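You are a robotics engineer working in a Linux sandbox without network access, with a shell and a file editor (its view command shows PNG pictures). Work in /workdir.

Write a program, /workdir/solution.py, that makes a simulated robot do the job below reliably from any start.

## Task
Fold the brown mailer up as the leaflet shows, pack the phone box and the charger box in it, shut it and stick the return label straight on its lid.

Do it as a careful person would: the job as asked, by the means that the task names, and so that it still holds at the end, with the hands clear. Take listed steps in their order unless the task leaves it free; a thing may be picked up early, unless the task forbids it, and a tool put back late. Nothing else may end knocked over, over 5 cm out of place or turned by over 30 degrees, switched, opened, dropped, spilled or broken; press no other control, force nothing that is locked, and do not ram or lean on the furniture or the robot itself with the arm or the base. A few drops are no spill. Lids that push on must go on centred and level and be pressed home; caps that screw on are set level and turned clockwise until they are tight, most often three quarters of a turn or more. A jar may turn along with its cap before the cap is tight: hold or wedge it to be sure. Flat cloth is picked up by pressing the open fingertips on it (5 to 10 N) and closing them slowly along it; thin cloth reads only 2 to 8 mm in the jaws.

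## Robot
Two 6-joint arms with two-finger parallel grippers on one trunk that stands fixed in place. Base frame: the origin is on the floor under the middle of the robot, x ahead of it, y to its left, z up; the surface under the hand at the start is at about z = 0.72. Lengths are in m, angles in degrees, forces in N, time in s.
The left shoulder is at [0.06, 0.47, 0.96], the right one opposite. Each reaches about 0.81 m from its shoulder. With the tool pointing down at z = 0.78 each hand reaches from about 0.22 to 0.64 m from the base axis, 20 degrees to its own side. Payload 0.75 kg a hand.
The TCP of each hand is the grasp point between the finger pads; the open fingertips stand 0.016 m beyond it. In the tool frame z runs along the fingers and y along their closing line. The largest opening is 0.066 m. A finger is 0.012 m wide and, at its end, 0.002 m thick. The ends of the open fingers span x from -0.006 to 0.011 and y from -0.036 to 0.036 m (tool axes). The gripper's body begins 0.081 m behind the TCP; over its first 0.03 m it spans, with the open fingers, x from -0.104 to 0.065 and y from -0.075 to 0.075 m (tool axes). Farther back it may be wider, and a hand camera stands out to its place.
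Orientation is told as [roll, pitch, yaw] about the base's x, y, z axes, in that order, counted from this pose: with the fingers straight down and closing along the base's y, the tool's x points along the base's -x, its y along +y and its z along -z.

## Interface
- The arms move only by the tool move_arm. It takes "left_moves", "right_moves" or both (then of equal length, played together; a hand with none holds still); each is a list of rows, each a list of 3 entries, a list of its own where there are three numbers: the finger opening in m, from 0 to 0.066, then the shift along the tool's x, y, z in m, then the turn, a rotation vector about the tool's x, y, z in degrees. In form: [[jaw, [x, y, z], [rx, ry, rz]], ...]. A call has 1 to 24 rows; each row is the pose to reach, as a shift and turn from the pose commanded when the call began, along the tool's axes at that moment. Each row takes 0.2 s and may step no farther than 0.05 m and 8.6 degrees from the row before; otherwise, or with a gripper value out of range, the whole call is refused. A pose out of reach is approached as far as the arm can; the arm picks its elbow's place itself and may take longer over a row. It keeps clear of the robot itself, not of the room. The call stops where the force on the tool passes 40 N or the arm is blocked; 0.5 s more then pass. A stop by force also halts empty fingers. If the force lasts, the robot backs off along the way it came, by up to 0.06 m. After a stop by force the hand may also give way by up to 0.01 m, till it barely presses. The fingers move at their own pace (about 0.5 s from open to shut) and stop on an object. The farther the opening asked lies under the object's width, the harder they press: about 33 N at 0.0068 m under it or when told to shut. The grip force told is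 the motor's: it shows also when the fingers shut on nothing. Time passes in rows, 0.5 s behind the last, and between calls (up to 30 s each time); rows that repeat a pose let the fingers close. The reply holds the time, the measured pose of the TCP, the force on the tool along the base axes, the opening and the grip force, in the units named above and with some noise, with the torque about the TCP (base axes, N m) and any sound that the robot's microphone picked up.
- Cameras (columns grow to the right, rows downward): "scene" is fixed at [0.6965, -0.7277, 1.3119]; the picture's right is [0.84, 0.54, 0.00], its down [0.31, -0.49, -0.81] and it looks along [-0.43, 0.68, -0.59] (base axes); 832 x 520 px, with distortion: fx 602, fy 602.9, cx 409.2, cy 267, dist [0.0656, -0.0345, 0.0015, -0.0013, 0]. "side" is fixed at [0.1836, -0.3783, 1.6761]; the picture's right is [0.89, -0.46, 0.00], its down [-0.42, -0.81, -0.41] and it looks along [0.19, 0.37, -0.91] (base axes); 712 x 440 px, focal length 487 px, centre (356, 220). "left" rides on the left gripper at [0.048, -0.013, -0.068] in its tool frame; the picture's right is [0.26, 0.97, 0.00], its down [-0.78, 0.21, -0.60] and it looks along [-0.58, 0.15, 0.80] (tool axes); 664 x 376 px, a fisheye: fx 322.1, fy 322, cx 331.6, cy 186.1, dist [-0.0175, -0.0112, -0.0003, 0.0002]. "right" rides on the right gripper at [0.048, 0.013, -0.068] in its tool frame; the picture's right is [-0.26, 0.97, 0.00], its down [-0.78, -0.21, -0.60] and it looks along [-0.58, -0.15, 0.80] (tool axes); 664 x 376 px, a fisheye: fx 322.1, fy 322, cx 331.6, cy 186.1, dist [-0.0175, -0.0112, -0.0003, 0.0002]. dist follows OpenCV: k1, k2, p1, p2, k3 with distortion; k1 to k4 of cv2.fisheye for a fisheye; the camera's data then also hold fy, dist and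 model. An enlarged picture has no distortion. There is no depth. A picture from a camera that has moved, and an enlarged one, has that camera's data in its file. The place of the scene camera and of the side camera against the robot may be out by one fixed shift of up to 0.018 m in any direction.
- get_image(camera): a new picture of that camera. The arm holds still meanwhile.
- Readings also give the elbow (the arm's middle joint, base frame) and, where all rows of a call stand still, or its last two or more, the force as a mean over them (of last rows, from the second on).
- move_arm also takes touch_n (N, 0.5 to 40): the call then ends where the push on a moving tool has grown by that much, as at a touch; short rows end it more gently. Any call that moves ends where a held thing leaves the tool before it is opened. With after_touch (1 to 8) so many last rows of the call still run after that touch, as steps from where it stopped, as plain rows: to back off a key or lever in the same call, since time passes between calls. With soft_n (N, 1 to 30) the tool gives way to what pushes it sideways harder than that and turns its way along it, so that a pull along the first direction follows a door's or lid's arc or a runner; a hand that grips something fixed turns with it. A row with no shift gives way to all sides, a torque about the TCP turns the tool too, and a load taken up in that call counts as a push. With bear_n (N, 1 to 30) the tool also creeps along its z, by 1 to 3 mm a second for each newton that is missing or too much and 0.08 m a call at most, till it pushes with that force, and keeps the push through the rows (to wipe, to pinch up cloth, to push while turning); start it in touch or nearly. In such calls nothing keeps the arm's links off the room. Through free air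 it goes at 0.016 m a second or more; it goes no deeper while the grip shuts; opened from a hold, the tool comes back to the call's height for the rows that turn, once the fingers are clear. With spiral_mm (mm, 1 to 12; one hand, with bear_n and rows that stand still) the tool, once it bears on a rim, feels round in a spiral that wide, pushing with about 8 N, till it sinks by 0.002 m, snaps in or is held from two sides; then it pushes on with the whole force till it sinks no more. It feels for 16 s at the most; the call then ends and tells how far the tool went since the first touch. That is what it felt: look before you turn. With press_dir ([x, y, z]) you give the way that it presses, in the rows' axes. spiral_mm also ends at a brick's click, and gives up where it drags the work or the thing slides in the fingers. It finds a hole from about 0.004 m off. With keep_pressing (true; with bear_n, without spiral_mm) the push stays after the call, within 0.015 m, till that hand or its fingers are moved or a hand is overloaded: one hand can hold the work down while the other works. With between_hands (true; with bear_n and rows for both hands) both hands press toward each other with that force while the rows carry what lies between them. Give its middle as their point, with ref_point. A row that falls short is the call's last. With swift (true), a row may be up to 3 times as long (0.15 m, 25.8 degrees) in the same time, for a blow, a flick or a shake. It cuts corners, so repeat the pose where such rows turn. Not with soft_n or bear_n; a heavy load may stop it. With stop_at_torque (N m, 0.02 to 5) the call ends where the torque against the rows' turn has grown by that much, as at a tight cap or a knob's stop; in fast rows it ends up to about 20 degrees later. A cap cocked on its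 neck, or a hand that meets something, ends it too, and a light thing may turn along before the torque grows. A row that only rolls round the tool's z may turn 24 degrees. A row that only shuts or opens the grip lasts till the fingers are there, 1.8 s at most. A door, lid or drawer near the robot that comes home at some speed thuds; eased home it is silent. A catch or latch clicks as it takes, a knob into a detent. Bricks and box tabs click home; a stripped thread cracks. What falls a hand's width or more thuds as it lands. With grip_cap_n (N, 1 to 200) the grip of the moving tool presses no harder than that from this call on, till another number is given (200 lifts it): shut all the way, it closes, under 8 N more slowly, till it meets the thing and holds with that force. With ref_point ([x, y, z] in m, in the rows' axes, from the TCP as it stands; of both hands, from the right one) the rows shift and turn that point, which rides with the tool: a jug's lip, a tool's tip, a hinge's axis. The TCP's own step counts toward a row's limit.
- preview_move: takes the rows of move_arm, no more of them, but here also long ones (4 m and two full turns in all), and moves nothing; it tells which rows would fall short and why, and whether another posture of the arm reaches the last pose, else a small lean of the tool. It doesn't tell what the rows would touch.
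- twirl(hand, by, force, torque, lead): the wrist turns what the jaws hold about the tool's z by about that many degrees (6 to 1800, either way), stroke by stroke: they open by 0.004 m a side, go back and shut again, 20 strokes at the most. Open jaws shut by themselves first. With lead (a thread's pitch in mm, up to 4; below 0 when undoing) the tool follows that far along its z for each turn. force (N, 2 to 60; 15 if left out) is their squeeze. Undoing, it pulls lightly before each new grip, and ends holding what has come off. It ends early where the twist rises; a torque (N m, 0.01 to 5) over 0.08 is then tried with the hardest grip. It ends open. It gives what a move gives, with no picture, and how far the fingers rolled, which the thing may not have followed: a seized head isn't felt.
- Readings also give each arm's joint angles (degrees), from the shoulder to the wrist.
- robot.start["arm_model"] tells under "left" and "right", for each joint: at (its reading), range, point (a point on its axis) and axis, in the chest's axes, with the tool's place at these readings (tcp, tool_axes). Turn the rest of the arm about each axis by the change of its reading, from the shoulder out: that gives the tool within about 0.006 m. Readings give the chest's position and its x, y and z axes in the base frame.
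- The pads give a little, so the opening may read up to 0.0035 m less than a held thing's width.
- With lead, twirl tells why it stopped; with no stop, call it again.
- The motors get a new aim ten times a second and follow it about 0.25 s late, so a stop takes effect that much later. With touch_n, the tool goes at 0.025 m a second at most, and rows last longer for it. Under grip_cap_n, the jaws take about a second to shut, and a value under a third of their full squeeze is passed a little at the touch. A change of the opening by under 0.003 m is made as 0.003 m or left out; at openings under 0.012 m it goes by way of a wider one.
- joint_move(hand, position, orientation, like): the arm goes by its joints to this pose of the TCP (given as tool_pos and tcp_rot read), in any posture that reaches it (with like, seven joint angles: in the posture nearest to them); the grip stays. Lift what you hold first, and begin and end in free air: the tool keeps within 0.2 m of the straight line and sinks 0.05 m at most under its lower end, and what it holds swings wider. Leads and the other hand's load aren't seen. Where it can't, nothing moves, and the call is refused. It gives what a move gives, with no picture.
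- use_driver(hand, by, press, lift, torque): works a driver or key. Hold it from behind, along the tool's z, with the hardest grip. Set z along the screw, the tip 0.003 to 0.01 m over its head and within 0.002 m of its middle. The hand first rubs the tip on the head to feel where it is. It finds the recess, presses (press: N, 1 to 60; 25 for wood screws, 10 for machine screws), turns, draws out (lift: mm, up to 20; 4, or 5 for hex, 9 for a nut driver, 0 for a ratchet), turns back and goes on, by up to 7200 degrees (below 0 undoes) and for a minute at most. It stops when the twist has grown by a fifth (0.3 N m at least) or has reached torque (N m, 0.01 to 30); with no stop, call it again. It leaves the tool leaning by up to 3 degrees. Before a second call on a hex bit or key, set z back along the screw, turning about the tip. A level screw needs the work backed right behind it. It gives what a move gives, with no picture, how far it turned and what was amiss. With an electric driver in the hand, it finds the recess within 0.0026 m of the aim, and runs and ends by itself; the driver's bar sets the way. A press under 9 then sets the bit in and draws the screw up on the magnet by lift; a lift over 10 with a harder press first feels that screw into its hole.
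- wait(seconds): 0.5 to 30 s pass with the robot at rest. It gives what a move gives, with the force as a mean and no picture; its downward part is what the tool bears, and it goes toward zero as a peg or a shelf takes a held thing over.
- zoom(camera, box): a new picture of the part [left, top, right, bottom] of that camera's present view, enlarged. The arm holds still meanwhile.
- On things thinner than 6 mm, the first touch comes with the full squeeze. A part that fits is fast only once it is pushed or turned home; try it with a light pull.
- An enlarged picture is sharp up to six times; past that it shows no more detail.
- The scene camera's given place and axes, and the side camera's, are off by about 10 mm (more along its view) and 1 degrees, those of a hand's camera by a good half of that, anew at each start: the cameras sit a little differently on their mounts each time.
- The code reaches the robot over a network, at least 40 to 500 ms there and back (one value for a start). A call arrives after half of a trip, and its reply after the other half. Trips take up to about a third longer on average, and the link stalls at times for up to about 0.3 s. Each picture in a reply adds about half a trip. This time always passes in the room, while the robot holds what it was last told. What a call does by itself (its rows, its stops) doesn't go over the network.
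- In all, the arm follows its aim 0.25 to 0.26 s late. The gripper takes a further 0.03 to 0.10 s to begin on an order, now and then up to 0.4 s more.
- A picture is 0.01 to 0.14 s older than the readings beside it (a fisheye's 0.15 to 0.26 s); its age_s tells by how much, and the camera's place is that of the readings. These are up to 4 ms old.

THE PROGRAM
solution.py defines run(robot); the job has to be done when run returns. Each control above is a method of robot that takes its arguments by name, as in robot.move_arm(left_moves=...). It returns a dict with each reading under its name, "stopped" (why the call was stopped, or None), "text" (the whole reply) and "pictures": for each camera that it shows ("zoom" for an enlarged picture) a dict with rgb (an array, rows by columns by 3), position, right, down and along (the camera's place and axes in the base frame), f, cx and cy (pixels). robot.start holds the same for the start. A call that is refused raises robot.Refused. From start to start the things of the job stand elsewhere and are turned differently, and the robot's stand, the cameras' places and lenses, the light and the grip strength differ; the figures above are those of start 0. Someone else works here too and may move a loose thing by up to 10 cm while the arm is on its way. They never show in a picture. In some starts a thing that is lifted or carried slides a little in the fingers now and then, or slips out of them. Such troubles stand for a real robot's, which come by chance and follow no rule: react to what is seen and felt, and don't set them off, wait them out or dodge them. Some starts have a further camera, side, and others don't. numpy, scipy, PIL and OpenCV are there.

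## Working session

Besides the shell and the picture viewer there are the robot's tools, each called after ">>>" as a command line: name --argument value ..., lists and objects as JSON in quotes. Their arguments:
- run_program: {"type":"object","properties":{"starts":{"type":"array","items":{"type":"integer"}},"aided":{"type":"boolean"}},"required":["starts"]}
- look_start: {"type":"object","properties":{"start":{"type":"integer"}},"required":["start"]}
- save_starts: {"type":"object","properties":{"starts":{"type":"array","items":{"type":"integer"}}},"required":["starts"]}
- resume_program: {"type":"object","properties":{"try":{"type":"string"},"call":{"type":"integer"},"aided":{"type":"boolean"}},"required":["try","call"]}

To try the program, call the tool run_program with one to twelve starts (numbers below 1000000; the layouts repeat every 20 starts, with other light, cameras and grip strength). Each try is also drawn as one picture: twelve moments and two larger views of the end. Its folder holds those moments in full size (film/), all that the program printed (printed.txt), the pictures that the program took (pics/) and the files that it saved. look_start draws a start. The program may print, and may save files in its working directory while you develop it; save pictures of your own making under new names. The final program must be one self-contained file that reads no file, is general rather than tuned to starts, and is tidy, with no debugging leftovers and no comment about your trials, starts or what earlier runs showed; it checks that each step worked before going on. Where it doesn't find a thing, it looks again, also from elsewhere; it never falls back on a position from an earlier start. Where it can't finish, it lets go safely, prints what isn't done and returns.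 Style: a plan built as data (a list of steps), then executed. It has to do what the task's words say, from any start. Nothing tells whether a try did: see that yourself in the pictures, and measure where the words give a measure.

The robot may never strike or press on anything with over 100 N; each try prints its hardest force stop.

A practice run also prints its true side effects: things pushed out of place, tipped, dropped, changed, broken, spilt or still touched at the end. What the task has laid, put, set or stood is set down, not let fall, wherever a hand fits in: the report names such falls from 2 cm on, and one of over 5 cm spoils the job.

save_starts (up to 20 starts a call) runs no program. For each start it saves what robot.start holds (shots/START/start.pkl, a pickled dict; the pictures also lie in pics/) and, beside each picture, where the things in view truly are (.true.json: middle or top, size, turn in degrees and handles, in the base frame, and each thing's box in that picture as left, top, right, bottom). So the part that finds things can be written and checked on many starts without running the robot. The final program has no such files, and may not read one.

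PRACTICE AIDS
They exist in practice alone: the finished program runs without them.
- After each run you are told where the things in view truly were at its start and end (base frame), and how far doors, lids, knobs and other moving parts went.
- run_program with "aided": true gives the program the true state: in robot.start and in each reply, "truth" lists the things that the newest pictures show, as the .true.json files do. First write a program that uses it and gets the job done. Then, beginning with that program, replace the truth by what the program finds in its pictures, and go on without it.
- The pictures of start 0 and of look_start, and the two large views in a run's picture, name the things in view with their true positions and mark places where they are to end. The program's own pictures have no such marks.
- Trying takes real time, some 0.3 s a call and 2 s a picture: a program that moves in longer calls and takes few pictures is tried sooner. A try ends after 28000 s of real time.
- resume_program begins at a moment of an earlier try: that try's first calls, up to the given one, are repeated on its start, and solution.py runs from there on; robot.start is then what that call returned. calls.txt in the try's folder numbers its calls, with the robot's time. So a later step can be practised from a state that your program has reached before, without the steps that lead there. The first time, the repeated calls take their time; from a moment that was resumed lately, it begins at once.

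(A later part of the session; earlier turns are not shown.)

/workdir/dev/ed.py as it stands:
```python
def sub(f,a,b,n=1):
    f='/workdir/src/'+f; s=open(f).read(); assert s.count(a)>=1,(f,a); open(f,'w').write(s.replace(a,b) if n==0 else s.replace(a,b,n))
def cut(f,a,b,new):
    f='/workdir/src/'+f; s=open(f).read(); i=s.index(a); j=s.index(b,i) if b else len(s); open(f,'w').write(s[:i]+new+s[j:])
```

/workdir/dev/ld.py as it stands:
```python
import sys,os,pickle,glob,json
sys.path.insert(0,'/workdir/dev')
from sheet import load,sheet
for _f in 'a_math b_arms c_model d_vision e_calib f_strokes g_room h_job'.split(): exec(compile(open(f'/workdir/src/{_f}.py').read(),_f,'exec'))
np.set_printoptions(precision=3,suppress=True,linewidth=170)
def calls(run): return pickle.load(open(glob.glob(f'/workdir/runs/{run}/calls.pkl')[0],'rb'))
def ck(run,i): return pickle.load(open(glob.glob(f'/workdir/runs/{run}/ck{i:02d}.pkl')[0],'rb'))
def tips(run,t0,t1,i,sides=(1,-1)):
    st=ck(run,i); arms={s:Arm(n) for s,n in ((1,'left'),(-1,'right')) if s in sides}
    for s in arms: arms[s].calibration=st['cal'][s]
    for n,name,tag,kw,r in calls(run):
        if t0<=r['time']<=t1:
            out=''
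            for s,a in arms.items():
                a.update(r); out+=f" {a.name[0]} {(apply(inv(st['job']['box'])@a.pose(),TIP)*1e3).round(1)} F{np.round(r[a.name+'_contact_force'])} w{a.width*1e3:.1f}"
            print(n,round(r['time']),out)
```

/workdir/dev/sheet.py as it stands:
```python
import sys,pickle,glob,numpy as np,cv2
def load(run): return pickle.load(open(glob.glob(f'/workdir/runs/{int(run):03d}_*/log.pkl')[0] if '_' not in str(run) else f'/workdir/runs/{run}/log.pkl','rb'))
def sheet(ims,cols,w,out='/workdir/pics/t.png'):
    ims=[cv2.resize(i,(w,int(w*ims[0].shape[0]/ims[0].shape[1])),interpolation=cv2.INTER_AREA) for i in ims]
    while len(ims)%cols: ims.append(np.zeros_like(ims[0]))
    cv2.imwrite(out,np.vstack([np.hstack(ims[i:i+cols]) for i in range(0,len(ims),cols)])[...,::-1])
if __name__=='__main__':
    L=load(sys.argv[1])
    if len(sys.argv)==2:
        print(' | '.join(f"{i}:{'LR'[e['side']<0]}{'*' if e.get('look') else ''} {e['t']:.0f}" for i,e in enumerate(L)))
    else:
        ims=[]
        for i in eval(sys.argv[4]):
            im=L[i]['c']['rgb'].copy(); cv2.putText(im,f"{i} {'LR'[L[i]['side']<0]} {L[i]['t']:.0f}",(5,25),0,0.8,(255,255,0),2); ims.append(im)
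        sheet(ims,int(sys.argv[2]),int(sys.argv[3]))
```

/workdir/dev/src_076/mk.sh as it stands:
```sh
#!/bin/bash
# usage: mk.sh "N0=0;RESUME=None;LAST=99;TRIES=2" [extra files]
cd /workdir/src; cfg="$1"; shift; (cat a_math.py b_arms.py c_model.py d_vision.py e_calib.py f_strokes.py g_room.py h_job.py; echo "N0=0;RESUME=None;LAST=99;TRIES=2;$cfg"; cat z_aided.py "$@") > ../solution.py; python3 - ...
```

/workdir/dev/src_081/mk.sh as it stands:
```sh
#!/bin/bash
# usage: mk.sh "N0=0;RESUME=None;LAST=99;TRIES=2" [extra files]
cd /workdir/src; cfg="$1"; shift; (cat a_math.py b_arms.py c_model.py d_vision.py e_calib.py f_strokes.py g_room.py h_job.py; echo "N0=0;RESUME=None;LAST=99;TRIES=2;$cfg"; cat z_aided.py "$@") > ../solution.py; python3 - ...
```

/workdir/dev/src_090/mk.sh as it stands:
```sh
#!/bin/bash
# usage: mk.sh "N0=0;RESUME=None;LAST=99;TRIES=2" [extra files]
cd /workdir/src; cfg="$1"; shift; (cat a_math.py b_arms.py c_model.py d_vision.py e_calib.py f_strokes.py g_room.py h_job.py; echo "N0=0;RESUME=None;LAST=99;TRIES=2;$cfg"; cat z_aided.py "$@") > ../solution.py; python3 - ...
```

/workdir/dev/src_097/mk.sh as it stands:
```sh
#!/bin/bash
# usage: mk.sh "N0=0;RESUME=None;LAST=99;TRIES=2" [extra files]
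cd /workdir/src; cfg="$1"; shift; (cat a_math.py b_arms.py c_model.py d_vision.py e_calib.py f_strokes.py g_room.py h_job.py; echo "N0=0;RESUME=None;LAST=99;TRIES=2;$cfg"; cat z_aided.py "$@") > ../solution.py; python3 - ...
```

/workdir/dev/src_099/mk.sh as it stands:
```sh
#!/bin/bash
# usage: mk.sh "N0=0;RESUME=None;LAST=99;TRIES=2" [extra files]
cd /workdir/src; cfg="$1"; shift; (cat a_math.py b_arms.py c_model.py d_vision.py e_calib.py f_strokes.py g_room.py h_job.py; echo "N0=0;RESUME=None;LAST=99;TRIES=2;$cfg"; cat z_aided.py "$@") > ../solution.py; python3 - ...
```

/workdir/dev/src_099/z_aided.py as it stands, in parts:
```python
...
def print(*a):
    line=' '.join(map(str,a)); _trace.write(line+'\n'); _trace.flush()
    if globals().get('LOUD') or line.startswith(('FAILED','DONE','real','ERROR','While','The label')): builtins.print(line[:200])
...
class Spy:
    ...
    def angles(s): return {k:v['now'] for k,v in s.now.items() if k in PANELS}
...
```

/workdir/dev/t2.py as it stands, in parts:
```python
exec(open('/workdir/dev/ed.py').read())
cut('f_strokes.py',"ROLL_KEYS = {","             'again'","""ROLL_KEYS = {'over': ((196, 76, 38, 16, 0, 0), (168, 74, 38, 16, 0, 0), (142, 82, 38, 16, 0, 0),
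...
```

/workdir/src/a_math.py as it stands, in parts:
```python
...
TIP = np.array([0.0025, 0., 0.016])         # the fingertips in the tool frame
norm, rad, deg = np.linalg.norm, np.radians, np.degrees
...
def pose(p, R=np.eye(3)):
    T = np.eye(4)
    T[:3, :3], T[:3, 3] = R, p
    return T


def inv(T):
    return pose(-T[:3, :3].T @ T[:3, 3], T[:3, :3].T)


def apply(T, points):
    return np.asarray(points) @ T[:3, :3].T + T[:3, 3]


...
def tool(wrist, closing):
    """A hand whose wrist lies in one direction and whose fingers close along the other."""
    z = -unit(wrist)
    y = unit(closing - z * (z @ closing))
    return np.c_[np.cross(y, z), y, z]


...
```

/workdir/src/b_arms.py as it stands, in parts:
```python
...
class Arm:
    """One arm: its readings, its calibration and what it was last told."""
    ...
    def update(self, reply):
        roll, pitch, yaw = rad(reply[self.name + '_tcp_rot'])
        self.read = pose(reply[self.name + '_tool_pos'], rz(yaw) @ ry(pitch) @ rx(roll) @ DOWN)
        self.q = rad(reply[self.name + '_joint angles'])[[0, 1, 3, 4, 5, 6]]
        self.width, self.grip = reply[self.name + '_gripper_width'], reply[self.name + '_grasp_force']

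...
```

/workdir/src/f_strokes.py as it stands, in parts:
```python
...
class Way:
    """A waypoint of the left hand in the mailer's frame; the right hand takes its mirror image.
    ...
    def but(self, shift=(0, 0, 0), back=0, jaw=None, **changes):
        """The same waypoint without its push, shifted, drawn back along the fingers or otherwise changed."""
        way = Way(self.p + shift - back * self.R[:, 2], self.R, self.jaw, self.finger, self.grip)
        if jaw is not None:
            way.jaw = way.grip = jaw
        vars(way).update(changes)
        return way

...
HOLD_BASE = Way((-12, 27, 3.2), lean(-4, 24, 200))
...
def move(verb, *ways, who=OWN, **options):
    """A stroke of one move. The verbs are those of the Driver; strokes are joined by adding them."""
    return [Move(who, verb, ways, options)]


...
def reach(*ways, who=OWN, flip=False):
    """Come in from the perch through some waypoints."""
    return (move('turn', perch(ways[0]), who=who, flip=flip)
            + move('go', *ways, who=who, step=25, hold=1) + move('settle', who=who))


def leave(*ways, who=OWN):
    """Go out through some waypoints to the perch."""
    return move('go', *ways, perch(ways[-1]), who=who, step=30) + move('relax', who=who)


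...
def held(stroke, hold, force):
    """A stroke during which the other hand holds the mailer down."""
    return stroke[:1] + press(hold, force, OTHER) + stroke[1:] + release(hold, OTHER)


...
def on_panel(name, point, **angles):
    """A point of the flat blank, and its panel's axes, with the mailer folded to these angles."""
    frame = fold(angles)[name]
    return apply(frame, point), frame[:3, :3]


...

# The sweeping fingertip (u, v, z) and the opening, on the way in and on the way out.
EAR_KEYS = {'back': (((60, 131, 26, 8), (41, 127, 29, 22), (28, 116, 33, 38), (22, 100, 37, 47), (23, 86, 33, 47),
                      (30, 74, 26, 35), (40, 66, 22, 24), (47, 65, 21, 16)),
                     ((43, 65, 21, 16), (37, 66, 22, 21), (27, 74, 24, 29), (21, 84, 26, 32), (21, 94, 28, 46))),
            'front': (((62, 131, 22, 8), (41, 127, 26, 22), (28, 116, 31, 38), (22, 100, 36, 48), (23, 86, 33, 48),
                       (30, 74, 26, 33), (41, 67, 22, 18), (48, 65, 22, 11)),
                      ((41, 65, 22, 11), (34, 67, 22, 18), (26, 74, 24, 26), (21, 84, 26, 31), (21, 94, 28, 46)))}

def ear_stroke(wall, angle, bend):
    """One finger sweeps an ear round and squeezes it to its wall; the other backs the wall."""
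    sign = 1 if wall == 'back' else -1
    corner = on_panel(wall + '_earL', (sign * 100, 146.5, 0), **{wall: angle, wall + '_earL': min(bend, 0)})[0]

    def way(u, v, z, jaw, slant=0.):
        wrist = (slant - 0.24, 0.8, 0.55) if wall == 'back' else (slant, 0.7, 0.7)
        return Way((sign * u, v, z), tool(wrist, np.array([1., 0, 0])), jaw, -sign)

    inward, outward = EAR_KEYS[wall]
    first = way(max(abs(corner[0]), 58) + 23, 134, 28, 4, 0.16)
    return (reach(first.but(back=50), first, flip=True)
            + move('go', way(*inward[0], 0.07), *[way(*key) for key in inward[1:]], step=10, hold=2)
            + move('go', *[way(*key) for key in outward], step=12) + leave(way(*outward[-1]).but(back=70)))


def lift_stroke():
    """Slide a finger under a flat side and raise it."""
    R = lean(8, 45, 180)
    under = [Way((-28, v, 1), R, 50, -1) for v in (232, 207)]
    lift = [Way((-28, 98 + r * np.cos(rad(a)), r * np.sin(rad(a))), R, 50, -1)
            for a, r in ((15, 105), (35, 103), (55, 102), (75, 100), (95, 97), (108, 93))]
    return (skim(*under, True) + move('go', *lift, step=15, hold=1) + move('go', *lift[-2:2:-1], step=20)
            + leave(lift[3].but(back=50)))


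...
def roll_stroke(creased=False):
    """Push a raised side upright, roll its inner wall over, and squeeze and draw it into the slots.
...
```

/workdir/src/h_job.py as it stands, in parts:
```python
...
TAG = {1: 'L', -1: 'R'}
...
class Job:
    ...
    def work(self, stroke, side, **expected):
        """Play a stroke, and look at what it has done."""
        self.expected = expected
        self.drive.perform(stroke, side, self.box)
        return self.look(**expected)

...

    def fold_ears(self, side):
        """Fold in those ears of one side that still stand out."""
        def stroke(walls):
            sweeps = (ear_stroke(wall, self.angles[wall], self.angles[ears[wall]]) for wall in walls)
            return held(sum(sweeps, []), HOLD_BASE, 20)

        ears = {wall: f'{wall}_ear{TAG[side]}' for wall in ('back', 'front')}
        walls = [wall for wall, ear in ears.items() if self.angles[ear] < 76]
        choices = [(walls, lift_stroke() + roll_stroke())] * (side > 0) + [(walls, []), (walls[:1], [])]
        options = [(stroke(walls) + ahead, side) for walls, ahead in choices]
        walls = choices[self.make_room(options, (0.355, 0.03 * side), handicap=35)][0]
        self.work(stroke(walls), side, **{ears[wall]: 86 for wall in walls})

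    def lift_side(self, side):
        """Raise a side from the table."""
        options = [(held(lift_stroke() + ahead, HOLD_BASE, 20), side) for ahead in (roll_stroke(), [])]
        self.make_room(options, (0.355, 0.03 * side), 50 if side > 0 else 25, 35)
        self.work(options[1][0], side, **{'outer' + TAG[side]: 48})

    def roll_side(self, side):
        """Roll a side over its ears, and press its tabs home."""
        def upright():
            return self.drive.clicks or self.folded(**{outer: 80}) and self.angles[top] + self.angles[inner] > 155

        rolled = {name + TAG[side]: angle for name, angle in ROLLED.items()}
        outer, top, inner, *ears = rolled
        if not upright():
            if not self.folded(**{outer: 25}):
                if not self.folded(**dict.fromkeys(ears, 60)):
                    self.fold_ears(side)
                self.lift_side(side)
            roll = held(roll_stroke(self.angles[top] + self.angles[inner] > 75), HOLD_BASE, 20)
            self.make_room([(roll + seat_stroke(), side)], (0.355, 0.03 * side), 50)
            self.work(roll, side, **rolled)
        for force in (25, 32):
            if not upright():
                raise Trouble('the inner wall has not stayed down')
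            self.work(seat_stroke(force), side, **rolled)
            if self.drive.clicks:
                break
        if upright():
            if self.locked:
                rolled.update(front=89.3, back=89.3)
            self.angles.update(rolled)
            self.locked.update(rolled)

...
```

View /workdir/pics/t.png

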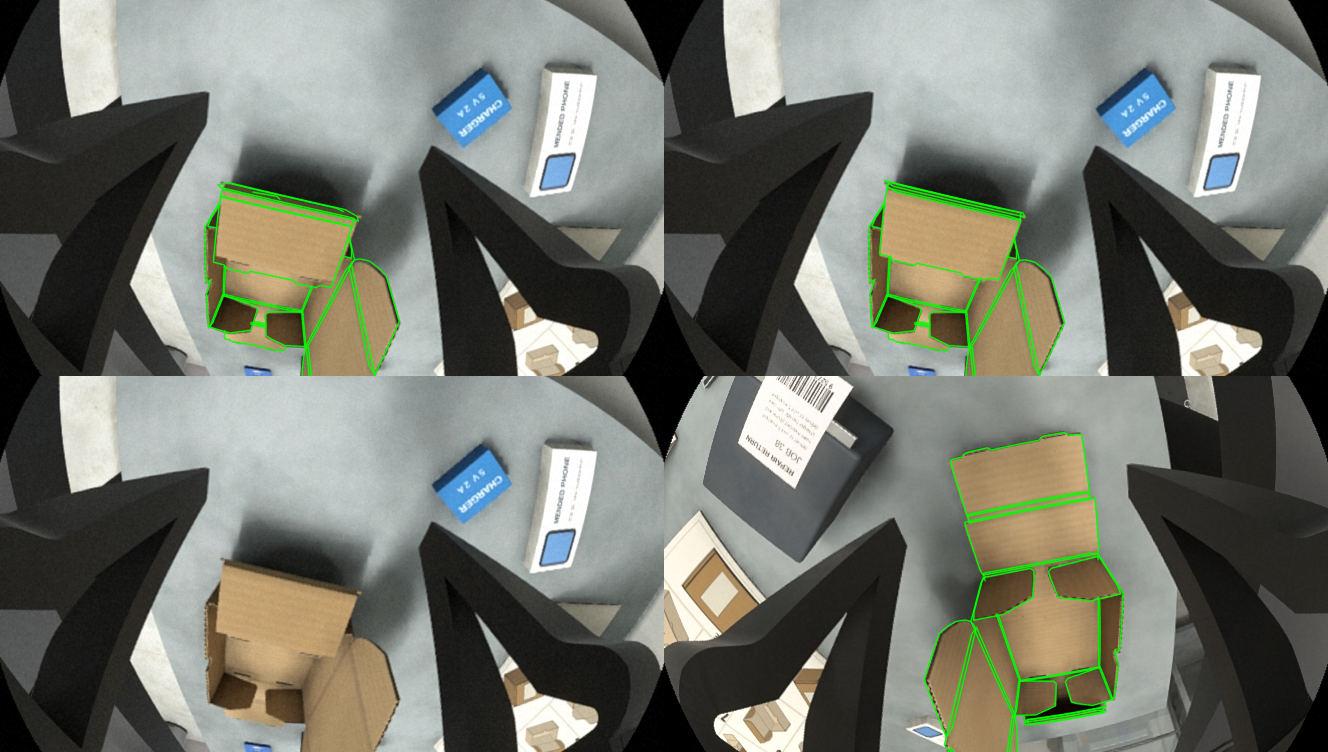

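```bash
cd /workdir; cat > dev/w6.py <<'EOF'
exec(open('/workdir/dev/ld.py').read())
for run in sorted(os.listdir('/workdir/runs')):
    if not run.startswith(tuple(sys.argv[1:])): continue
    for i,side in ((9,1),(11,-1)):
        try: st=ck(run,i); nx=ck(run,i+1) if os.path.exists(f'/workdir/runs/{run}/ck{i+1:02d}.pkl') else {'t':1e9}
        except IndexError: continue
        L=load(run); a=Arm('left' if side>0 else 'right'); a.calibration=st['cal'][side]; out=[]; A=st['job']['angles']; tag='LR'[side<0]
        box=st['job']['box']
        for n,name,tg,kw,r in calls(run):
            if st['t']<=r['time']<=nx['t'] and name=='move_arm' and a.name+'_moves' in kw:
                a.update(r); looks=[e for e in L if e.get('look') and e['t']<r['time']]; box=looks[-1]['box']
                tip=apply(inv(box)@a.pose(),TIP)*1e3*[1,side,1]
                if 7.4<a.width*1e3<9.5 and kw.get('grip_cap_n') in(13,19,25) and len(kw[a.name+'_moves'])>=9: out.append(f"({tip[0]:.0f},{tip[1]:.1f},{tip[2]:.0f} F{r[a.name+'_contact_force'][2]:.0f} w{a.width*1e3:.1f})"+'*'*str(r.get('heard')).count('click'))
        print(run[4:],tag,f"{A['front']:.0f} {A['back']:.0f} e{A['front_ear'+tag]:.0f} {A['back_ear'+tag]:.0f}",*out[:4])
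EOF
python3 dev/w6.py 102 099
```

```text
start61 L 87 85 e90 92 (-27,91.3,19 F15 w8.9)**
start61 R 90 89 e88 98 (-26,93.8,19 F16 w8.9)**
start62 L 85 84 e89 91 (-26,95.0,18 F15 w8.7)**
start62 R 91 88 e87 85 (-25,94.0,18 F13 w9.0)**
start63 L 88 83 e88 86 (-26,93.9,18 F14 w9.0)**
start63 R 92 88 e90 86 (-27,96.5,18 F16 w8.6)**
start70 L 88 86 e89 98 (-26,94.2,19 F14 w9.4)**
start70 R 90 89 e92 86 (-29,95.1,18 F17 w8.8)**
start73 L 85 86 e86 91 (-25,96.5,18 F16 w8.7)**
start73 R 89 89 e89 86 (-24,95.1,19 F16 w8.7)**
start74 L 84 84 e88 85 (-26,94.3,18 F16 w8.8)**
start74 R 92 88 e90 98 (-26,97.1,20 F16 w9.2)**
start77 L 86 85 e91 99 (-27,92.0,22 F16 w9.2)**
start77 R 91 88 e91 89 (-26,95.8,20 F16 w8.8)**
start78 L 87 86 e90 94 (-27,94.0,18 F16 w9.0)**
start78 R 90 88 e88 89 (-26,95.5,21 F17 w8.8)**
start81 L 88 86 e87 91 (-26,93.3,19 F12 w8.7)**
start81 R 91 88 e91 84 (-25,94.1,18 F13 w8.7)**
start93 L 87 87 e91 92 (-26,94.2,18 F17 w8.7)**
start93 R 91 88 e92 93 (-26,95.2,19 F17 w8.7)**
start100 L 88 85 e89 93 (-24,95.1,22 F18 w8.8)**
start100 R 91 88 e90 87 (-25,93.3,20 F16 w8.8)**
start102 L 87 83 e89 94 (-25,93.4,22 F18 w8.8)
start102 R 90 89 e93 86 (-27,93.3,23 F17 w8.8)**
start104 L 85 84 e92 89 (-27,93.7,19 F14 w8.9)**
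start104 R 90 89 e93 90 (-28,94.9,17 F14 w8.9)**
start105 L 87 85 e90 92 (-23,94.7,18 F16 w9.0)**
start105 R 90 89 e87 86 (-27,92.4,23 F18 w9.0)**
start106 L 87 85 e89 94 (-27,94.0,18 F14 w8.7)**
start106 R 90 89 e90 88 (-24,96.6,20 F18 w8.7)**
start107 L 83 84 e85 85 (-25,94.0,18 F14 w9.0)**
start107 R 91 89 e89 84 (-24,95.8,16 F13 w9.0)**
start108 L 76 76 e92 90 (-28,93.1,20 F17 w8.6) (-27,92.8,21 F26 w8.4) (-27,92.3,26 F35 w8.4) (-28,91.9,26 F35 w8.4)
start109 L 85 81 e88 82 (-26,95.3,21 F18 w8.6) (-26,95.1,21 F25 w8.6) (-26,94.9,22 F32 w8.6) (-27,94.5,22 F33 w8.6)
start109 R 90 88 e88 93 (-27,91.4,24 F19 w9.0)**
start110 L 85 84 e87 86
start110 R 91 89 e91 90 (-27,93.2,19 F15 w8.9)**
start119 L 87 84 e88 82 (-26,94.1,17 F13 w8.7)**
start119 R 92 88 e94 87 (-24,95.9,16 F12 w9.0)**
```

```bash
cd /workdir; for r in 109 110 102; do sed -n '/^7 /,/^10 /p' runs/102_start$r/trace.txt | cut -c1-170; done; python3 - <<'EOF'
exec(open('/workdir/dev/ld.py').read())
tips('102_start108',725,775,7)
EOF
cd src; ./mk.sh "RESUME=[('102_start108',9)];LAST=9;TRIES=1;LOUD=1;TRACE=lambda s,arms,ways,o: 3 if arms[0].side>0 and ways[0].p[2]<62 and ways[0].p[1]<100 else 0"
```

```text
7 fold the left ears in @285
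  plan 27 opt0 [0.355 0.03 ] 0 tow=0 gap 24 margin 26 lee 11 things 4
  607s #42  | moved [-4  1] 0 
  plan 10 opt0 [0.352 0.031] -0 tow=None gap 18 margin 24 lee 11 things 4
  668s #44 front_earL=89 back_earL=83 | moved [1 0] -1 
8 lift the left side @332
  plan 0 opt0 [0.353 0.031] -1 tow=None gap 22 margin 31 lee 10 things 4
  725s #46 outerL=45 innerL=14 | moved [0 0] 0 
9 roll the left side over @362
  plan 0 opt0 [0.354 0.031] -1 tow=None gap 78 margin 31 lee 10 things 4
  824s #48 back=84 front_earL=85 outerL=90 topL=76 innerL=100 | moved [1 1] -1 
   ! 847 heard: click, click
  859s #50 back=88 topL=90 innerL=89 | moved [-1  3] 0 
10 lift the right side @422
7 fold the left ears in @338
  plan 29 opt0 [0.4 0.1] 8 tow=None gap 76 margin 43 lee 3 things 4
    seen charger [0.583 0.115] -114.0
  622s #43 back=86 front_earL=87 back_earL=86 | moved [2 0] -1 
8 lift the left side @368
  plan 31 opt0 [0.403 0.1  ] 6 tow=None gap 99 margin 54 lee 2 things 4
  668s #45 outerL=45 | moved [-1  1] 0 
9 roll the left side over @397
  plan 31 opt0 [0.402 0.1  ] 6 tow=None gap 99 margin 82 lee 3 things 4
   ! 719 heard: click, click
  738s #47 outerL=92 topL=80 innerL=100 | moved [0 2] 0 
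  764s #49 topL=96 innerL=88 | moved [0 0] 0 
10 lift the right side @449
7 fold the left ears in @359
  plan 49 opt0 [ 0.34 -0.03] -4 tow=0 gap 18 margin 14 lee 9 things 4
  692s #49  | moved [-4 -2] 0 
  plan 10 opt0 [ 0.336 -0.032] -4 tow=None gap 23 margin 10 lee 9 things 4
  755s #51 front_earL=89 back_earL=91 | moved [0 1] 0 
8 lift the left side @413
  plan 10 opt0 [ 0.336 -0.031] -4 tow=None gap 23 margin 10 lee 9 things 4
  810s #53 outerL=47 innerL=16 | moved [1 2] 0 
9 roll the left side over @444
  plan 16 opt0 [ 0.337 -0.029] -4 tow=None gap 18 margin 11 lee 9 things 4
   ! 862 heard: click, click
  881s #55 back=89 front_earL=85 outerL=90 topL=87 innerL=98 | moved [1 0] 0  topL!78
  912s #57 topL=100 innerL=84 | moved [-1  3] 0 
10 lift the right side @493
361 725  l [ 14.2 105.2 144.9] F[0. 0. 1.] w3.1 r [ -11.6 -114.6   10. ] F[-3. -5.  1.] w0.0
362 726  l [ 14.1 105.3 144.8] F[ 0. -0.  1.] w3.1 r [ -11.6 -113.4    4.7] F[-3. -4.  2.] w0.0
363 728  l [ 14.  105.5 144.7] F[ 0. -1.  0.] w3.1 r [ -11.8 -113.7    2.8] F[-0. -1.  6.] w0.0
364 730  l [ 13.9 105.7 144.4] F[-0.  1.  0.] w3.1 r [ -11.8 -113.9    2.6] F[ 1.  2. 17.] w0.0
365 732  l [102.3  34.4  25.7] F[-3.  2.  2.] w3.1 r [ -11.8 -114.1    2.6] F[ 1.  2. 19.] w0.0
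366 734  l [106.5  35.5  26.9] F[-0.  0. -2.] w3.1 r [ -11.8 -114.     2.6] F[ 1.  1. 19.] w0.0
367 735  l [105.6  34.7  29.5] F[-2.  1. -2.] w3.1 r [ -11.9 -114.1    2.6] F[ 2.  1. 18.] w0.0
368 736  l [105.3  33.9  30.3] F[-4.  1.  2.] w3.1 r [ -11.9 -114.1    2.6] F[ 1.  1. 20.] w0.0
369 738  l [105.3  34.7  28.2] F[ 1. -0.  2.] w3.1 r [ -11.9 -114.1    2.6] F[ 1.  1. 18.] w0.0
370 742  l [ 84.6 -13.7  23.8] F[-5. 15. 10.] w16.6 r [ -11.4 -116.     2.5] F[-0. -3. 23.] w0.0
371 744  l [ 81.  -11.9  22.9] F[-0.  0. -0.] w16.3 r [  -8.7 -115.6    4.9] F[-1.  0.  1.] w0.0
372 746  l [ 81.  -11.9  22.9] F[-0.  0. -1.] w16.3 r [  -9.  -116.9    2.8] F[ 3.  3. 19.] w0.0
373 748  l [58.5  2.9 32.5] F[ 3. -2. -5.] w46.1 r [  -9.1 -116.9    2.8] F[ 3.  3. 19.] w0.0
374 750  l [  8.4 106.2 146.4] F[ 2. -1. -3.] w46.1 r [  -9.  -117.     2.8] F[ 4.  2. 19.] w0.0
375 752  l [  7.5 107.2 146.2] F[ 3. -0. -1.] w4.3 r [  -9.  -117.     2.8] F[ 3.  2. 19.] w0.0
376 754  l [  7.4 107.3 142.2] F[-4.  1.  1.] w4.3 r [  -9.2 -117.     2.8] F[ 3.  3. 19.] w0.0
377 756  l [-68.3  54.2  26.9] F[-2.  2.  3.] w4.3 r [  -9.1 -117.1    2.8] F[ 4.  3. 18.] w0.0
378 758  l [-66.1  53.2  27.3] F[-2.  1. -2.] w4.3 r [  -9.1 -117.1    2.8] F[ 3.  4. 18.] w0.0
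379 762  l [-35.7 -16.   22.8] F[2. 1. 1.] w10.8 r [  -9.3 -117.1    2.8] F[ 5.  2. 19.] w0.0
380 764  l [-30.3   7.5  29.2] F[ 3. -2. -3.] w45.8 r [  -9.3 -117.1    2.8] F[ 4.  3. 19.] w0.0
381 767  l [ 10.8 107.5 146.8] F[-0. -0. -3.] w45.8 r [  -9.4 -117.1    2.8] F[ 3.  2. 19.] w0.0
382 769  l [ 11.5 107.3 147.8] F[-0. -2. -2.] w45.8 r [ -12.8 -115.2   14. ] F[ 3.  4. -4.] w0.0
383 772  l [ 11.9 107.3 148.3] F[ 2. -0. -2.] w45.8 r [ -34.2 -280.8  145.5] F[ 3.  3. -1.] w0.0
384 774  l [ 12.7 106.9 148.6] F[ 2. -1. -2.] w66.0 r [ -35.1 -281.   145.3] F[ 2.  3. -1.] w0.0
```

>>> resume_program --try "102_start108" --call 421 --aided true

```text
start 108: the program ran to its end; ended at 1001 s after 109 calls; force stops 2, the hardest at 40 N; side effects: none; picture: runs/103_start108/film.png
truly, at the start (base frame, m): brown mailer middle [0.291, 0.025, 0.721], turned -82.0 degrees; phone box middle [0.619, 0.236, 0.729], turned 107.0 degrees; brown mailer inside top [0.295, 0.026, 0.723], turned -82.0 degrees; charger box middle [0.382, 0.28, 0.729], turned -125.0 degrees; return label middle [0.442, -0.299, 0.795], turned -64.0 degrees; brown mailer right inner wall middle [0.318, -0.166, 0.721], turned to 0.0 degrees (shut 90.0, open 0.0); brown mailer right back ear middle [0.391, -0.082, 0.721], turned to 0.0 degrees (shut 90.0, open 0.0); brown mailer right wall top middle [0.313, -0.134, 0.721], turned to 0.0 degrees (shut 90.0, open 0.0); brown mailer right outer wall middle [0.309, -0.102, 0.721], turned to -0.0 degrees (shut 90.0, open 0.0); label feeder middle [0.481, -0.281, 0.757], turned -64.0 degrees; brown mailer right lid wing middle [0.476, -0.059, 0.721], turned to 0.0 degrees (shut 90.0, open 0.0); brown mailer right front ear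 middle [0.224, -0.105, 0.721], turned to -0.0 degrees (shut 90.0, open 0.0); brown mailer back wall middle [0.376, 0.037, 0.721], turned to -0.0 degrees (shut 90.0, open 0.0); brown mailer left back ear middle [0.358, 0.155, 0.721], turned to 0.0 degrees (shut 90.0, open 0.0); brown mailer left inner wall middle [0.264, 0.216, 0.721], turned to 0.0 degrees (shut 90.0, open 0.0); brown mailer left wall top middle [0.269, 0.184, 0.721], turned to 0.0 degrees (shut 90.0, open 0.0)
truly, at the end (base frame, m): brown mailer middle [0.352, 0.012, 0.721], turned -98.0 degrees; phone box middle [0.619, 0.236, 0.729], turned 107.0 degrees; brown mailer inside top [0.356, 0.011, 0.723], turned -98.0 degrees; charger box middle [0.511, 0.237, 0.729], turned -125.0 degrees; return label middle [0.442, -0.299, 0.795], turned -64.0 degrees; brown mailer right lid wing middle [0.408, -0.107, 0.835], turned to 0.6 degrees (shut 90.0, open 0.0); brown mailer left wall top middle [0.372, 0.146, 0.771], turned to 35.4 degrees (shut 90.0, open 0.0); brown mailer left lid wing middle [0.44, 0.108, 0.835], turned to 0.1 degrees (shut 90.0, open 0.0); brown mailer left inner wall middle [0.368, 0.12, 0.785], turned to 72.1 degrees (shut 90.0, open 0.0); brown mailer right inner wall middle [0.324, -0.179, 0.728], turned to 10.4 degrees (shut 90.0, open 0.0); brown mailer right wall top middle [0.329, -0.148, 0.722], turned to 0.1 degrees (shut 90.0, open 0.0); brown mailer left outer wall middle [0.37, 0.127, 0.744], turned to 50.4 degrees (shut 90.0, open 0.0); brown mailer right back ear middle [0.373, -0.091, 0.753], turned to 81.5 degrees (shut 90.0, open 0.0); brown mailer right front ear middle [0.303, -0.078, 0.753], turned to 87.9 degrees (shut 90.0, open 0.0); brown mailer right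 outer wall middle [0.333, -0.115, 0.722], turned to 0.5 degrees (shut 90.0, open 0.0); brown mailer left front ear middle [0.331, 0.111, 0.753], turned to 89.0 degrees (shut 90.0, open 0.0)
truly, parts that move: brown mailer right inner wall turns from 90 (shut) to 0 (open) degrees: 0 at the start, -0.1 to 30.6 on the way, 10.4 at the end; brown mailer right back ear turns from 90 (shut) to 0 (open) degrees: 0 at the start, -22.4 to 154.8 on the way, 81.5 at the end; brown mailer right wall top turns from 90 (shut) to 0 (open) degrees: 0 at the start, -0.4 to 9.1 on the way, 0.1 at the end; brown mailer right outer wall turns from 90 (shut) to 0 (open) degrees: -0 at the start, -5.7 to 1.4 on the way, 0.5 at the end; brown mailer right lid wing turns from 90 (shut) to 0 (open) degrees: 0 at the start, 0 to 0.7 on the way, 0.6 at the end; brown mailer right front ear turns from 90 (shut) to 0 (open) degrees: -0 at the start, -27.9 to 165.3 on the way, 87.9 at the end; brown mailer back wall turns from 90 (shut) to 0 (open) degrees: -0 at the start, -0.1 to 86.3 on the way, 82 at the end; brown mailer left back ear turns from 90 (shut) to 0 (open) degrees: 0 at the start, -28.6 to 172 on the way, 88.9 at the end
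9 roll the left side over @422
  plan 3 opt0 [0.359 0.019] -7 tow=None gap 54 margin 29 lee 8 things 4
#1 [-28  80  61] l d[-2 -2 -1] F[ 0  0 -2] w31.0/1 
#3 [-28  71  59] l d[0 0 1] F[-5  4  4] w38.4/1 topL=39.6 front_earL=97.3 innerL=74.6 outerL=85.3 back_earL=96.9
#5 [-28  68  53] l d[ 0 -2  2] F[-2  1  6] w42.7/1 topL=34.1 front_earL=104.4 innerL=84.7 outerL=90.8 front=79.3 back_earL=92.5
#7 [-28  67  45] l d[-1  2 -4] F[-3  3  3] w37.9/0 front_earL=89.5 topL=49.1 innerL=92.8 outerL=88.1 back_earL=89.0
#9 [-28  67  34] l d[-1  2 -4] F[-4  3  3] w31.9/0 innerL=102.2
#11 [-28  71  23] l d[0 0 1] F[-4  2  4] w29.3/0 innerL=107.3 back=78.5
#13 [-28  80  21] l d[ 0 -3  4] F[-5 -2 -1] w26.9/2 innerL=112.6
   ! 909 row 2 (right hand):  at 40 N 
#15 [-28  90  23] l d[-2 -6  3] F[ 4 -5 -1] w7.9/33 innerL=121.8 outerL=90.4 topL=57.6 front=81.1 back=81.1
#17 [-28  90  18] l d[-1 -6  0] F[-4  1 17] w8.6/12 innerL=118.6 topL=61.0
#19 [-28  90  18] l d[-1 -6  0] F[-4  2  4] w8.6/12 
#21 [-28  90  18] l d[-1 -6 -1] F[-4  1 -1] w13.9/1 topL=57.2
#23 [-28  90  29] l d[-2 -8  0] F[ 2 -4 -4] w13.9/1 topL=53.5
#25 [-28  90  29] l d[-1 -7  1] F[ 2 -4  0] w8.2/23 innerL=120.9 topL=58.6
#27 [-28  90  18] l d[-1 -7 10] F[-10   6  33] w8.4/24 innerL=117.2 topL=62.5
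#29 [-28  90  18] l d[-1 -7 10] F[-6  6 19] w8.4/23 
#31 [-28  90  18] l d[-1 -7  1] F[-4  2  2] w14.4/0 topL=57.9
#33 [-28  90  29] l d[-2 -8  1] F[ 1 -2 -4] w14.4/1 topL=54.4
#35 [-28  90  29] l d[-1 -7  1] F[ 0 -1 -1] w8.2/26 innerL=121.0 topL=58.4
   ! 964 row 8 (left hand):  at 40 N 
#37 [-28  90  18] l d[-1 -7 10] F[1 0 1] w8.2/26 innerL=119.2 topL=60.4
While trying to roll the left side over: stopped in row 8 (left hand): the force on the tool passed its limit at 40 N (the readings are from after the stop); the commanded pose is now the measured one
    at [('roll_side', 1980), ('work', 1846), ('perform', 471)] call 514 t 968 #38
  999s #40 front=83 back=82 front_earL=87 outerL=55 topL=88 | moved [-5 -5] -2  topL!35 innerL!72
FAILED roll the left side over
settles [0.7 1.4 0.3]
real 112
```

```bash
cd /workdir; grep -l "\[-28  90  18\]" runs/*/trace.txt runs/*/printed.txt 2>/dev/null | tr '\n' ' '; f=$(grep -l "\[-28  90  18\]" runs/0*/trace.txt | tail -2); for x in $f; do echo $x; grep -A14 "\[-28  68  53\]" $x | head -18 | cut -c1-170; done
```

```text
runs/086_start18/trace.txt runs/087_start1/trace.txt runs/093_start26/trace.txt runs/094_start26/trace.txt runs/103_start108/trace.txt runs/067_start4/printed.txt runs/068_start4/printed.txt runs/069_start4/printed.txt runs/070_start4/printed.txt runs/103_start108/printed.txt runs/093_start26/trace.txt
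runs/094_start26/trace.txt
#10 [-28  68  53] l d[ 4 -2  6] F[-4  3  3] w42.4/0 topL=64.1 innerL=48.1
#11 [-28  67  45] l d[ 4 -4  8] F[-3  2  5] w39.6/0 topL=61.5 innerL=57.2 outerL=86.4 back_earL=97.2
#12 [-28  67  34] l d[ 3 -2  5] F[-4  5  3] w32.0/1 topL=78.9 innerL=60.8 back_earL=89.1
#13 [-28  71  23] l d[ 4 -4  8] F[-4  4  3] w30.1/0 innerL=65.8 topL=84.2 outerL=88.2 back=83.8
#14 [-28  80  21] l d[ 4 -5 14] F[-4 -1  1] w27.5/1 innerL=75.1
#15 [-28  90  23] l d[ 4 -4 13] F[ 3 -1 -2] w8.6/30 topL=69.9 innerL=110.2 outerL=89.9
   ! 953 heard: click, click
#16 [-28  90  18] l d[ 6 -5 10] F[-6  5 15] w9.4/11 innerL=99.5 topL=80.9 back=87.6
#17 [-28  78  94] l d[ 3 -7 10] F[ 0 -1 -2] w36.2/0 
#18 [-28 118 119] l d[ 3 -4 10] F[ 4 -2 -2] w36.2/0 
#19 [-15 195 145] l d[ 1 -5 11] F[-1 -1 -4] w36.2/0 
  979s #20 back_earL=88 outerL=100 topL=-12 innerL=85 | moved [-2 -3] 0  topL!80 outerL!90 innerL!99
  1002s #22 back=89 outerL=90 topL=85 innerL=100 | moved [0 4] 0  innerL!90
DONE @ 611
settles [1.  2.2 0.7]
```

```bash
cd /workdir; for x in runs/093_start26/trace.txt runs/086_start18/trace.txt runs/087_start1/trace.txt; do echo $x; grep -E "^#|heard" $x | grep -E "\[-28 +([6-9][0-9]) +([1-6][0-9])\]|heard" | head -22 | cut -c1-150; done
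```

```text
runs/093_start26/trace.txt
#6 [-28  66  63] l d[-3  2 -3] F[-5  3  4] w48.5/1 topL=70.1 innerL=40.5 outerL=81.8
#7 [-28  67  45] l d[-3  1 -2] F[-4  2  3] w38.5/1 topL=77.7 outerL=87.8 innerL=58.5
#8 [-28  67  34] l d[-3  1 -3] F[-3  2  4] w32.4/0 innerL=70.9
#9 [-28  71  23] l d[-2  0  1] F[-3  1  3] w29.5/0 innerL=80.0
#10 [-28  80  21] l d[0 1 4] F[-6  1  0] w26.0/2 innerL=93.9
#11 [-28  90  23] l d[ 1 -2  2] F[ 8 -7  0] w8.4/30 innerL=112.8 outerL=90.0 topL=67.1
#12 [-28  90  18] l d[ 1 -2  4] F[-4  2 18] w9.0/13 innerL=107.6 topL=72.6
#13 [-28  90  18] l d[ 1 -2  4] F[-4  4  6] w9.0/13 
#14 [-28  90  18] l d[ 1 -2  1] F[-1  0  1] w14.0/0 
#15 [-28  90  29] l d[ 1 -2  2] F[ 3 -3 -2] w14.0/0 
#16 [-28  90  29] l d[ 1 -2  2] F[ 3 -4  0] w9.0/20 
#17 [-28  90  18] l d[ 3 -2  2] F[-6  3 23] w8.9/17 innerL=102.2 topL=78.1
#18 [-28  90  18] l d[ 3 -2  2] F[0 1 7] w9.0/17 
#19 [-28  90  18] l d[ 2 -4  2] F[1 1 1] w14.0/0 
#20 [-28  90  29] l d[ 1 -4  3] F[ 5 -3 -4] w14.0/0 
#21 [-28  90  29] l d[ 1 -2  3] F[ 4 -3  0] w9.1/21 
   ! 972 heard: click, click
#22 [-28  90  18] l d[ 4 -2  3] F[-6  3 29] w8.6/22 innerL=100.1 topL=80.3 back=87.1
#23 [-28  90  18] l d[ 4 -3  3] F[-5  4  6] w8.8/22 
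#24 [-28  90  18] l d[ 3 -4  3] F[-3  1  2] w13.8/0 
#25 [-28  78  19] l d[-1 -1 -1] F[ 5 -4 -3] w35.8/0 
runs/086_start18/trace.txt
#3 [-28  81  66] l d[ 2  5 -3] F[-3  7 11] w50.4/0 topL=77.1 front_earL=101.3 innerL=18.5 back_earL=95.7
#4 [-28  80  56] l d[ 2  2 -3] F[ 1 -1  6] w44.4/2 topL=87.5 front_earL=89.2 outerL=88.0 innerL=50.7 back_earL=89.1
#5 [-28  73  54] l d[ 0  3 -3] F[-2  3  3] w41.3/1 topL=89.9 innerL=41.1
#6 [-28  67  46] l d[ 1  3 -3] F[-2  2  3] w38.5/0 innerL=43.8
#7 [-28  67  34] l d[ 1  2 -3] F[-3  3  3] w32.2/1 innerL=56.3 topL=92.1 back=84.4
#8 [-28  71  23] l d[1 1 0] F[-2  3  2] w29.4/0 innerL=65.0
#9 [-28  80  21] l d[ 2 -2  6] F[-2 -1  1] w26.9/2 innerL=70.4
#10 [-28  90  23] l d[ 2 -1  5] F[ 3 -3 -1] w8.0/33 innerL=113.8 outerL=90.1 topL=66.1
   ! 859 heard: click, click
#11 [-28  90  18] l d[ 3  0 -1] F[ 0  1 11] w8.8/9 innerL=99.7 topL=80.6 front=87.6 back=87.5
#12 [-28  90  18] l d[ 0  2 -7] F[-1  0  2] w13.3/0 
#13 [-28  78  19] l d[-1  0 -1] F[ 2 -4 -3] w36.0/0 
runs/087_start1/trace.txt
#3 [-28  81  66] l d[ 0  6 -1] F[-2  5  9] w50.4/1 topL=69.3 front_earL=98.9 outerL=91.2 back_earL=103.3
#4 [-28  80  56] l d[1 2 4] F[-1  4 16] w45.1/2 topL=88.3 front_earL=96.8 innerL=22.7 back_earL=98.8
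#5 [-28  73  54] l d[ 1  2 -1] F[-1  2  5] w42.6/1 topL=98.1 front_earL=93.2 front=86.7 back_earL=93.3
#6 [-28  67  46] l d[ 0  1 -1] F[-2  2  6] w39.8/1 innerL=29.2
#7 [-28  67  34] l d[-1  1 -3] F[-2  1  4] w32.0/1 front_earL=90.6 innerL=48.0 back_earL=90.7
#8 [-28  71  23] l d[ 0  1 -1] F[-2  2  2] w29.2/1 innerL=60.4
#9 [-28  80  21] l d[ 0 -4  5] F[-2 -3  1] w27.4/3 outerL=89.0 innerL=63.7
#10 [-28  90  23] l d[ 0 -2  6] F[ 3 -4  1] w8.3/31 innerL=110.6 topL=69.4
   ! 702 heard: click, click
#11 [-28  90  18] l d[ 1 -2 -1] F[-1  1 10] w9.0/8 innerL=98.0 topL=82.4 back=87.7
#12 [-28  90  18] l d[ 0  0 -6] F[-1  0  3] w12.4/1 
#13 [-28  78  19] l d[-3  1 -2] F[ 3 -4 -4] w35.7/0 innerL=96.0
```

```bash
cd /workdir; cat > dev/w7.py <<'EOF'
exec(open('/workdir/dev/ld.py').read())
for run in sorted(os.listdir('/workdir/runs')):
    if not run.startswith(tuple(sys.argv[1:])): continue
    L=load(run); last={}
    for e in L:
        if e.get('look') and e['side']>0 and e['before']['expected']: last[e['tag']]=e
    tags=['raise the front wall','raise the back wall','fold the right ears in','fold the left ears in','lift the left side']
    if tags[-1] in last: print(run,' | '.join(f"{last[t]['angles']['front']:.0f} {last[t]['angles']['back']:.0f}"+(f" mv{norm((inv(last[t]['before']['box'])@last[t]['box'])[:2,3])*1e3:.0f}" if 'ears' in t else '') for t in tags if t in last))
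EOF
python3 dev/w7.py 102 099 097 096
```

```text
096_start32 88 0 | 89 86 | 88 84 mv3 | 89 85 mv2 | 89 85
096_start33 88 0 | 88 87 | 84 85 mv4 | 89 86 mv1 | 88 86
096_start35 88 0 | 88 86 | 86 85 mv3 | 86 86 mv2 | 86 86
096_start36 85 0 | 85 84 | 84 83 mv2 | 85 84 mv1 | 84 83
096_start39 88 0 | 89 86 | 84 85 mv6 | 86 86 mv2 | 86 85
096_start40 88 0 | 88 86 | 85 86 mv1 | 87 85 mv2 | 88 85
096_start43 87 0 | 87 86 | 86 85 mv6 | 87 86 mv1 | 88 85
096_start46 87 0 | 87 86 | 79 82 mv5 | 87 86 mv1 | 87 86
096_start48 88 0 | 88 87 | 88 86 mv4 | 88 87 mv1 | 88 86
096_start54 87 0 | 87 86 | 75 84 mv11 | 88 84 mv2 | 88 84
097_start41 88 0 | 88 86 | 85 86 mv3 | 88 85 mv1 | 88 85
097_start42 86 0 | 87 84 | 86 84 mv2 | 84 83 mv2 | 84 83
097_start50 88 0 | 88 86 | 86 85 mv2 | 84 85 mv2 | 85 83
097_start53 87 0 | 86 85 | 84 84 mv2 | 87 84 mv2 | 87 82
097_start57 88 0 | 88 86 | 85 86 mv1 | 87 86 mv1 | 87 86
097_start58 88 0 | 88 87 | 84 86 mv1 | 86 87 mv3 | 87 83
097_start59 88 0 | 89 86 | 84 86 mv2 | 85 86 mv2 | 85 86
097_start60 87 0 | 87 86 | 87 85 mv1 | 83 86 mv4 | 82 86
097_start68 88 0 | 88 85 | 86 84 mv5 | 87 85 mv1 | 88 84
097_start80 89 0 | 89 87 | 84 86 mv4 | 88 87 mv2 | 88 86
099_start61 87 0 | 87 86 | 86 85 mv3 | 87 86 mv1 | 87 85
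099_start62 88 0 | 87 85 | 87 84 mv4 | 85 84 mv2 | 85 84
099_start63 88 0 | 88 85 | 82 83 mv6 | 87 85 mv2 | 88 83
099_start70 88 0 | 88 87 | 88 86 mv4 | 88 86 mv2 | 88 86
099_start73 88 0 | 87 87 | 85 86 mv5 | 86 86 mv3 | 85 86
099_start74 87 0 | 87 86 | 85 85 mv3 | 85 86 mv2 | 84 84
099_start77 88 0 | 91 79 | 82 84 mv4 | 86 86 mv4 | 86 85
099_start78 88 0 | 89 86 | 84 85 mv4 | 87 86 mv3 | 87 86
099_start81 89 0 | 88 86 | 85 85 mv2 | 88 86 mv2 | 88 86
099_start93 88 0 | 88 87 | 82 86 mv6 | 87 87 mv2 | 87 87
102_start100 87 0 | 87 87 | 88 85 mv0 | 88 85 mv2 | 88 85
102_start102 86 0 | 86 84 | 84 82 mv4 | 87 83 mv1 | 87 83
102_start104 87 0 | 88 85 | 80 83 mv5 | 85 84 mv2 | 85 84
102_start105 88 0 | 87 86 | 84 65 mv1 | 87 85 mv1 | 87 85
102_start106 87 0 | 87 86 | 81 82 mv6 | 87 86 mv4 | 87 85
102_start107 88 0 | 88 86 | 88 80 mv1 | 84 85 mv4 | 83 84
102_start108 88 0 | 88 87 | 85 86 mv5 | 76 76 mv12 | 76 76
102_start109 87 0 | 84 85 | 87 83 mv1 | 85 83 mv2 | 85 81
102_start110 87 0 | 88 86 | 86 85 mv2 | 84 86 mv3 | 85 84
102_start119 88 0 | 88 87 | 80 85 mv6 | 87 86 mv2 | 87 84
```

```bash
cd /workdir; cat > /tmp/e.py <<'EOF'
exec(open('/workdir/dev/ed.py').read())
cut('f_strokes.py','def ear_stroke(','def lift_stroke(','''def ear_way(wall, u, v, z, jaw, slant=0.):
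    """The fingers astride a wall's corner, with the inner one's tip u from the mailer's middle."""
    sign, wrist = (1, (slant - 0.24, 0.8, 0.55)) if wall == 'back' else (-1, (slant, 0.7, 0.7))
    return Way((sign * u, v, z), tool(wrist, np.array([1., 0, 0])), jaw, -sign)


def ear_stroke(wall, angle, bend):
    """One finger sweeps an ear round and squeezes it to its wall; the other backs the wall."""
    sign = 1 if wall == 'back' else -1
    corner = on_panel(wall + '_earL', (sign * 100, 146.5, 0), **{wall: angle, wall + '_earL': min(bend, 0)})[0]
    first = ear_way(wall, max(abs(corner[0]), 58) + 23, 134, 28, 4, 0.16)
    inward, outward = ([ear_way(wall, *key) for key in keys] for keys in EAR_KEYS[wall])
    return (reach(first.but(back=50), first, flip=True) + move('go', *inward, step=10, hold=2)
            + move('go', *outward, step=12) + leave(outward[-1].but(back=70)))


def upright_stroke(wall):
    """The outer finger pushes a wall that leans outward upright."""
    slant = 0.2 if wall == 'back' else 0
    wide, narrow = (ear_way(wall, 22, 86, 36, jaw, slant) for jaw in (62, 31))
    return (reach(wide.but(back=70), wide.but(back=25), flip=True) + move('go', wide, step=8, hold=1)
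            + move('go', narrow, hold=10) + move('go', wide, hold=2) + leave(wide.but(back=70)))


''')
sub('f_strokes.py',"# The sweeping fingertip (u, v, z) and the opening, on the way in and on the way out.\nEAR_KEYS = {'back': (((60, 131, 26, 8), (41, 127, 29, 22), (28, 116, 33, 38), (22, 100, 37, 47), (23, 86, 33, 47),\n                      (30, 74, 26, 35), (40, 66, 22, 24), (47, 65, 21, 16)),",
"# The sweeping fingertip (u, v, z), the opening and any extra slant, on the way in and on the way out.\nEAR_KEYS = {'back': (((60, 131, 26, 8, 0.07), (41, 127, 29, 22), (28, 116, 33, 38), (22, 100, 37, 47),\n                      (23, 86, 33, 47), (30, 74, 26, 35), (40, 66, 22, 24), (47, 65, 21, 16)),")
sub('f_strokes.py',"'front': (((62, 131, 22, 8), (41, 127, 26, 22), (28, 116, 31, 38), (22, 100, 36, 48), (23, 86, 33, 48),\n                       (30, 74, 26, 33),",
"'front': (((62, 131, 22, 8, 0.07), (41, 127, 26, 22), (28, 116, 31, 38), (22, 100, 36, 48),\n                       (23, 86, 33, 48), (30, 74, 26, 33),")
cut('h_job.py','    def fold_ears(','    def roll_side(','''    def fold_ears(self, side):
        """Fold in those ears of one side that still stand out, one at a time."""
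        def stroke(walls):
            sweeps = (ear_stroke(wall, self.angles[wall], self.angles[ears[wall]]) for wall in walls)
            return held(sum(sweeps, []), HOLD_BASE, 20)

        ears = {wall: f'{wall}_ear{TAG[side]}' for wall in ('back', 'front')}
        walls = [wall for wall, ear in ears.items() if self.angles[ear] < 76]
        for k, wall in enumerate(walls):
            ahead = [stroke(walls[k:]) + lift_stroke() + roll_stroke()] * (side > 0) + [stroke(walls[k:])]
            self.make_room([(option, side) for option in ahead + [stroke([wall])]], (0.355, 0.03 * side), handicap=35)
            self.work(stroke([wall]), side, **{ears[wall]: 86})

    def lift_side(self, side):
        """Raise a side from the table. A leaning wall is set upright first, as its ear would be in the way."""
        def make_room(stroke):
            options = [(held(stroke + ahead, HOLD_BASE, 20), side) for ahead in (roll_stroke(), [])]
            self.make_room(options, (0.355, 0.03 * side), 50 if side > 0 else 25, 35)

        for wall in ('back', 'front'):
            if self.angles[wall] < 84.5:
                make_room(upright_stroke(wall) + lift_stroke())
                self.work(held(upright_stroke(wall), HOLD_BASE, 20), side, **{wall: 87})
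        make_room(lift_stroke())
        self.work(held(lift_stroke(), HOLD_BASE, 20), side, **{'outer' + TAG[side]: 48})

''')
EOF
python3 /tmp/e.py; cd src; ./mk.sh "RESUME=[('102_start108',8)];LAST=9;TRIES=1;LOUD=1;TRACE=lambda s,arms,ways,o: 3 if arms[0].side>0 and (s.tag.startswith('roll') and ways[0].p[2]<62 and ways[0].p[1]<100 or ways[0].p[2]==36) else 0"
```

```text
(no output)
```

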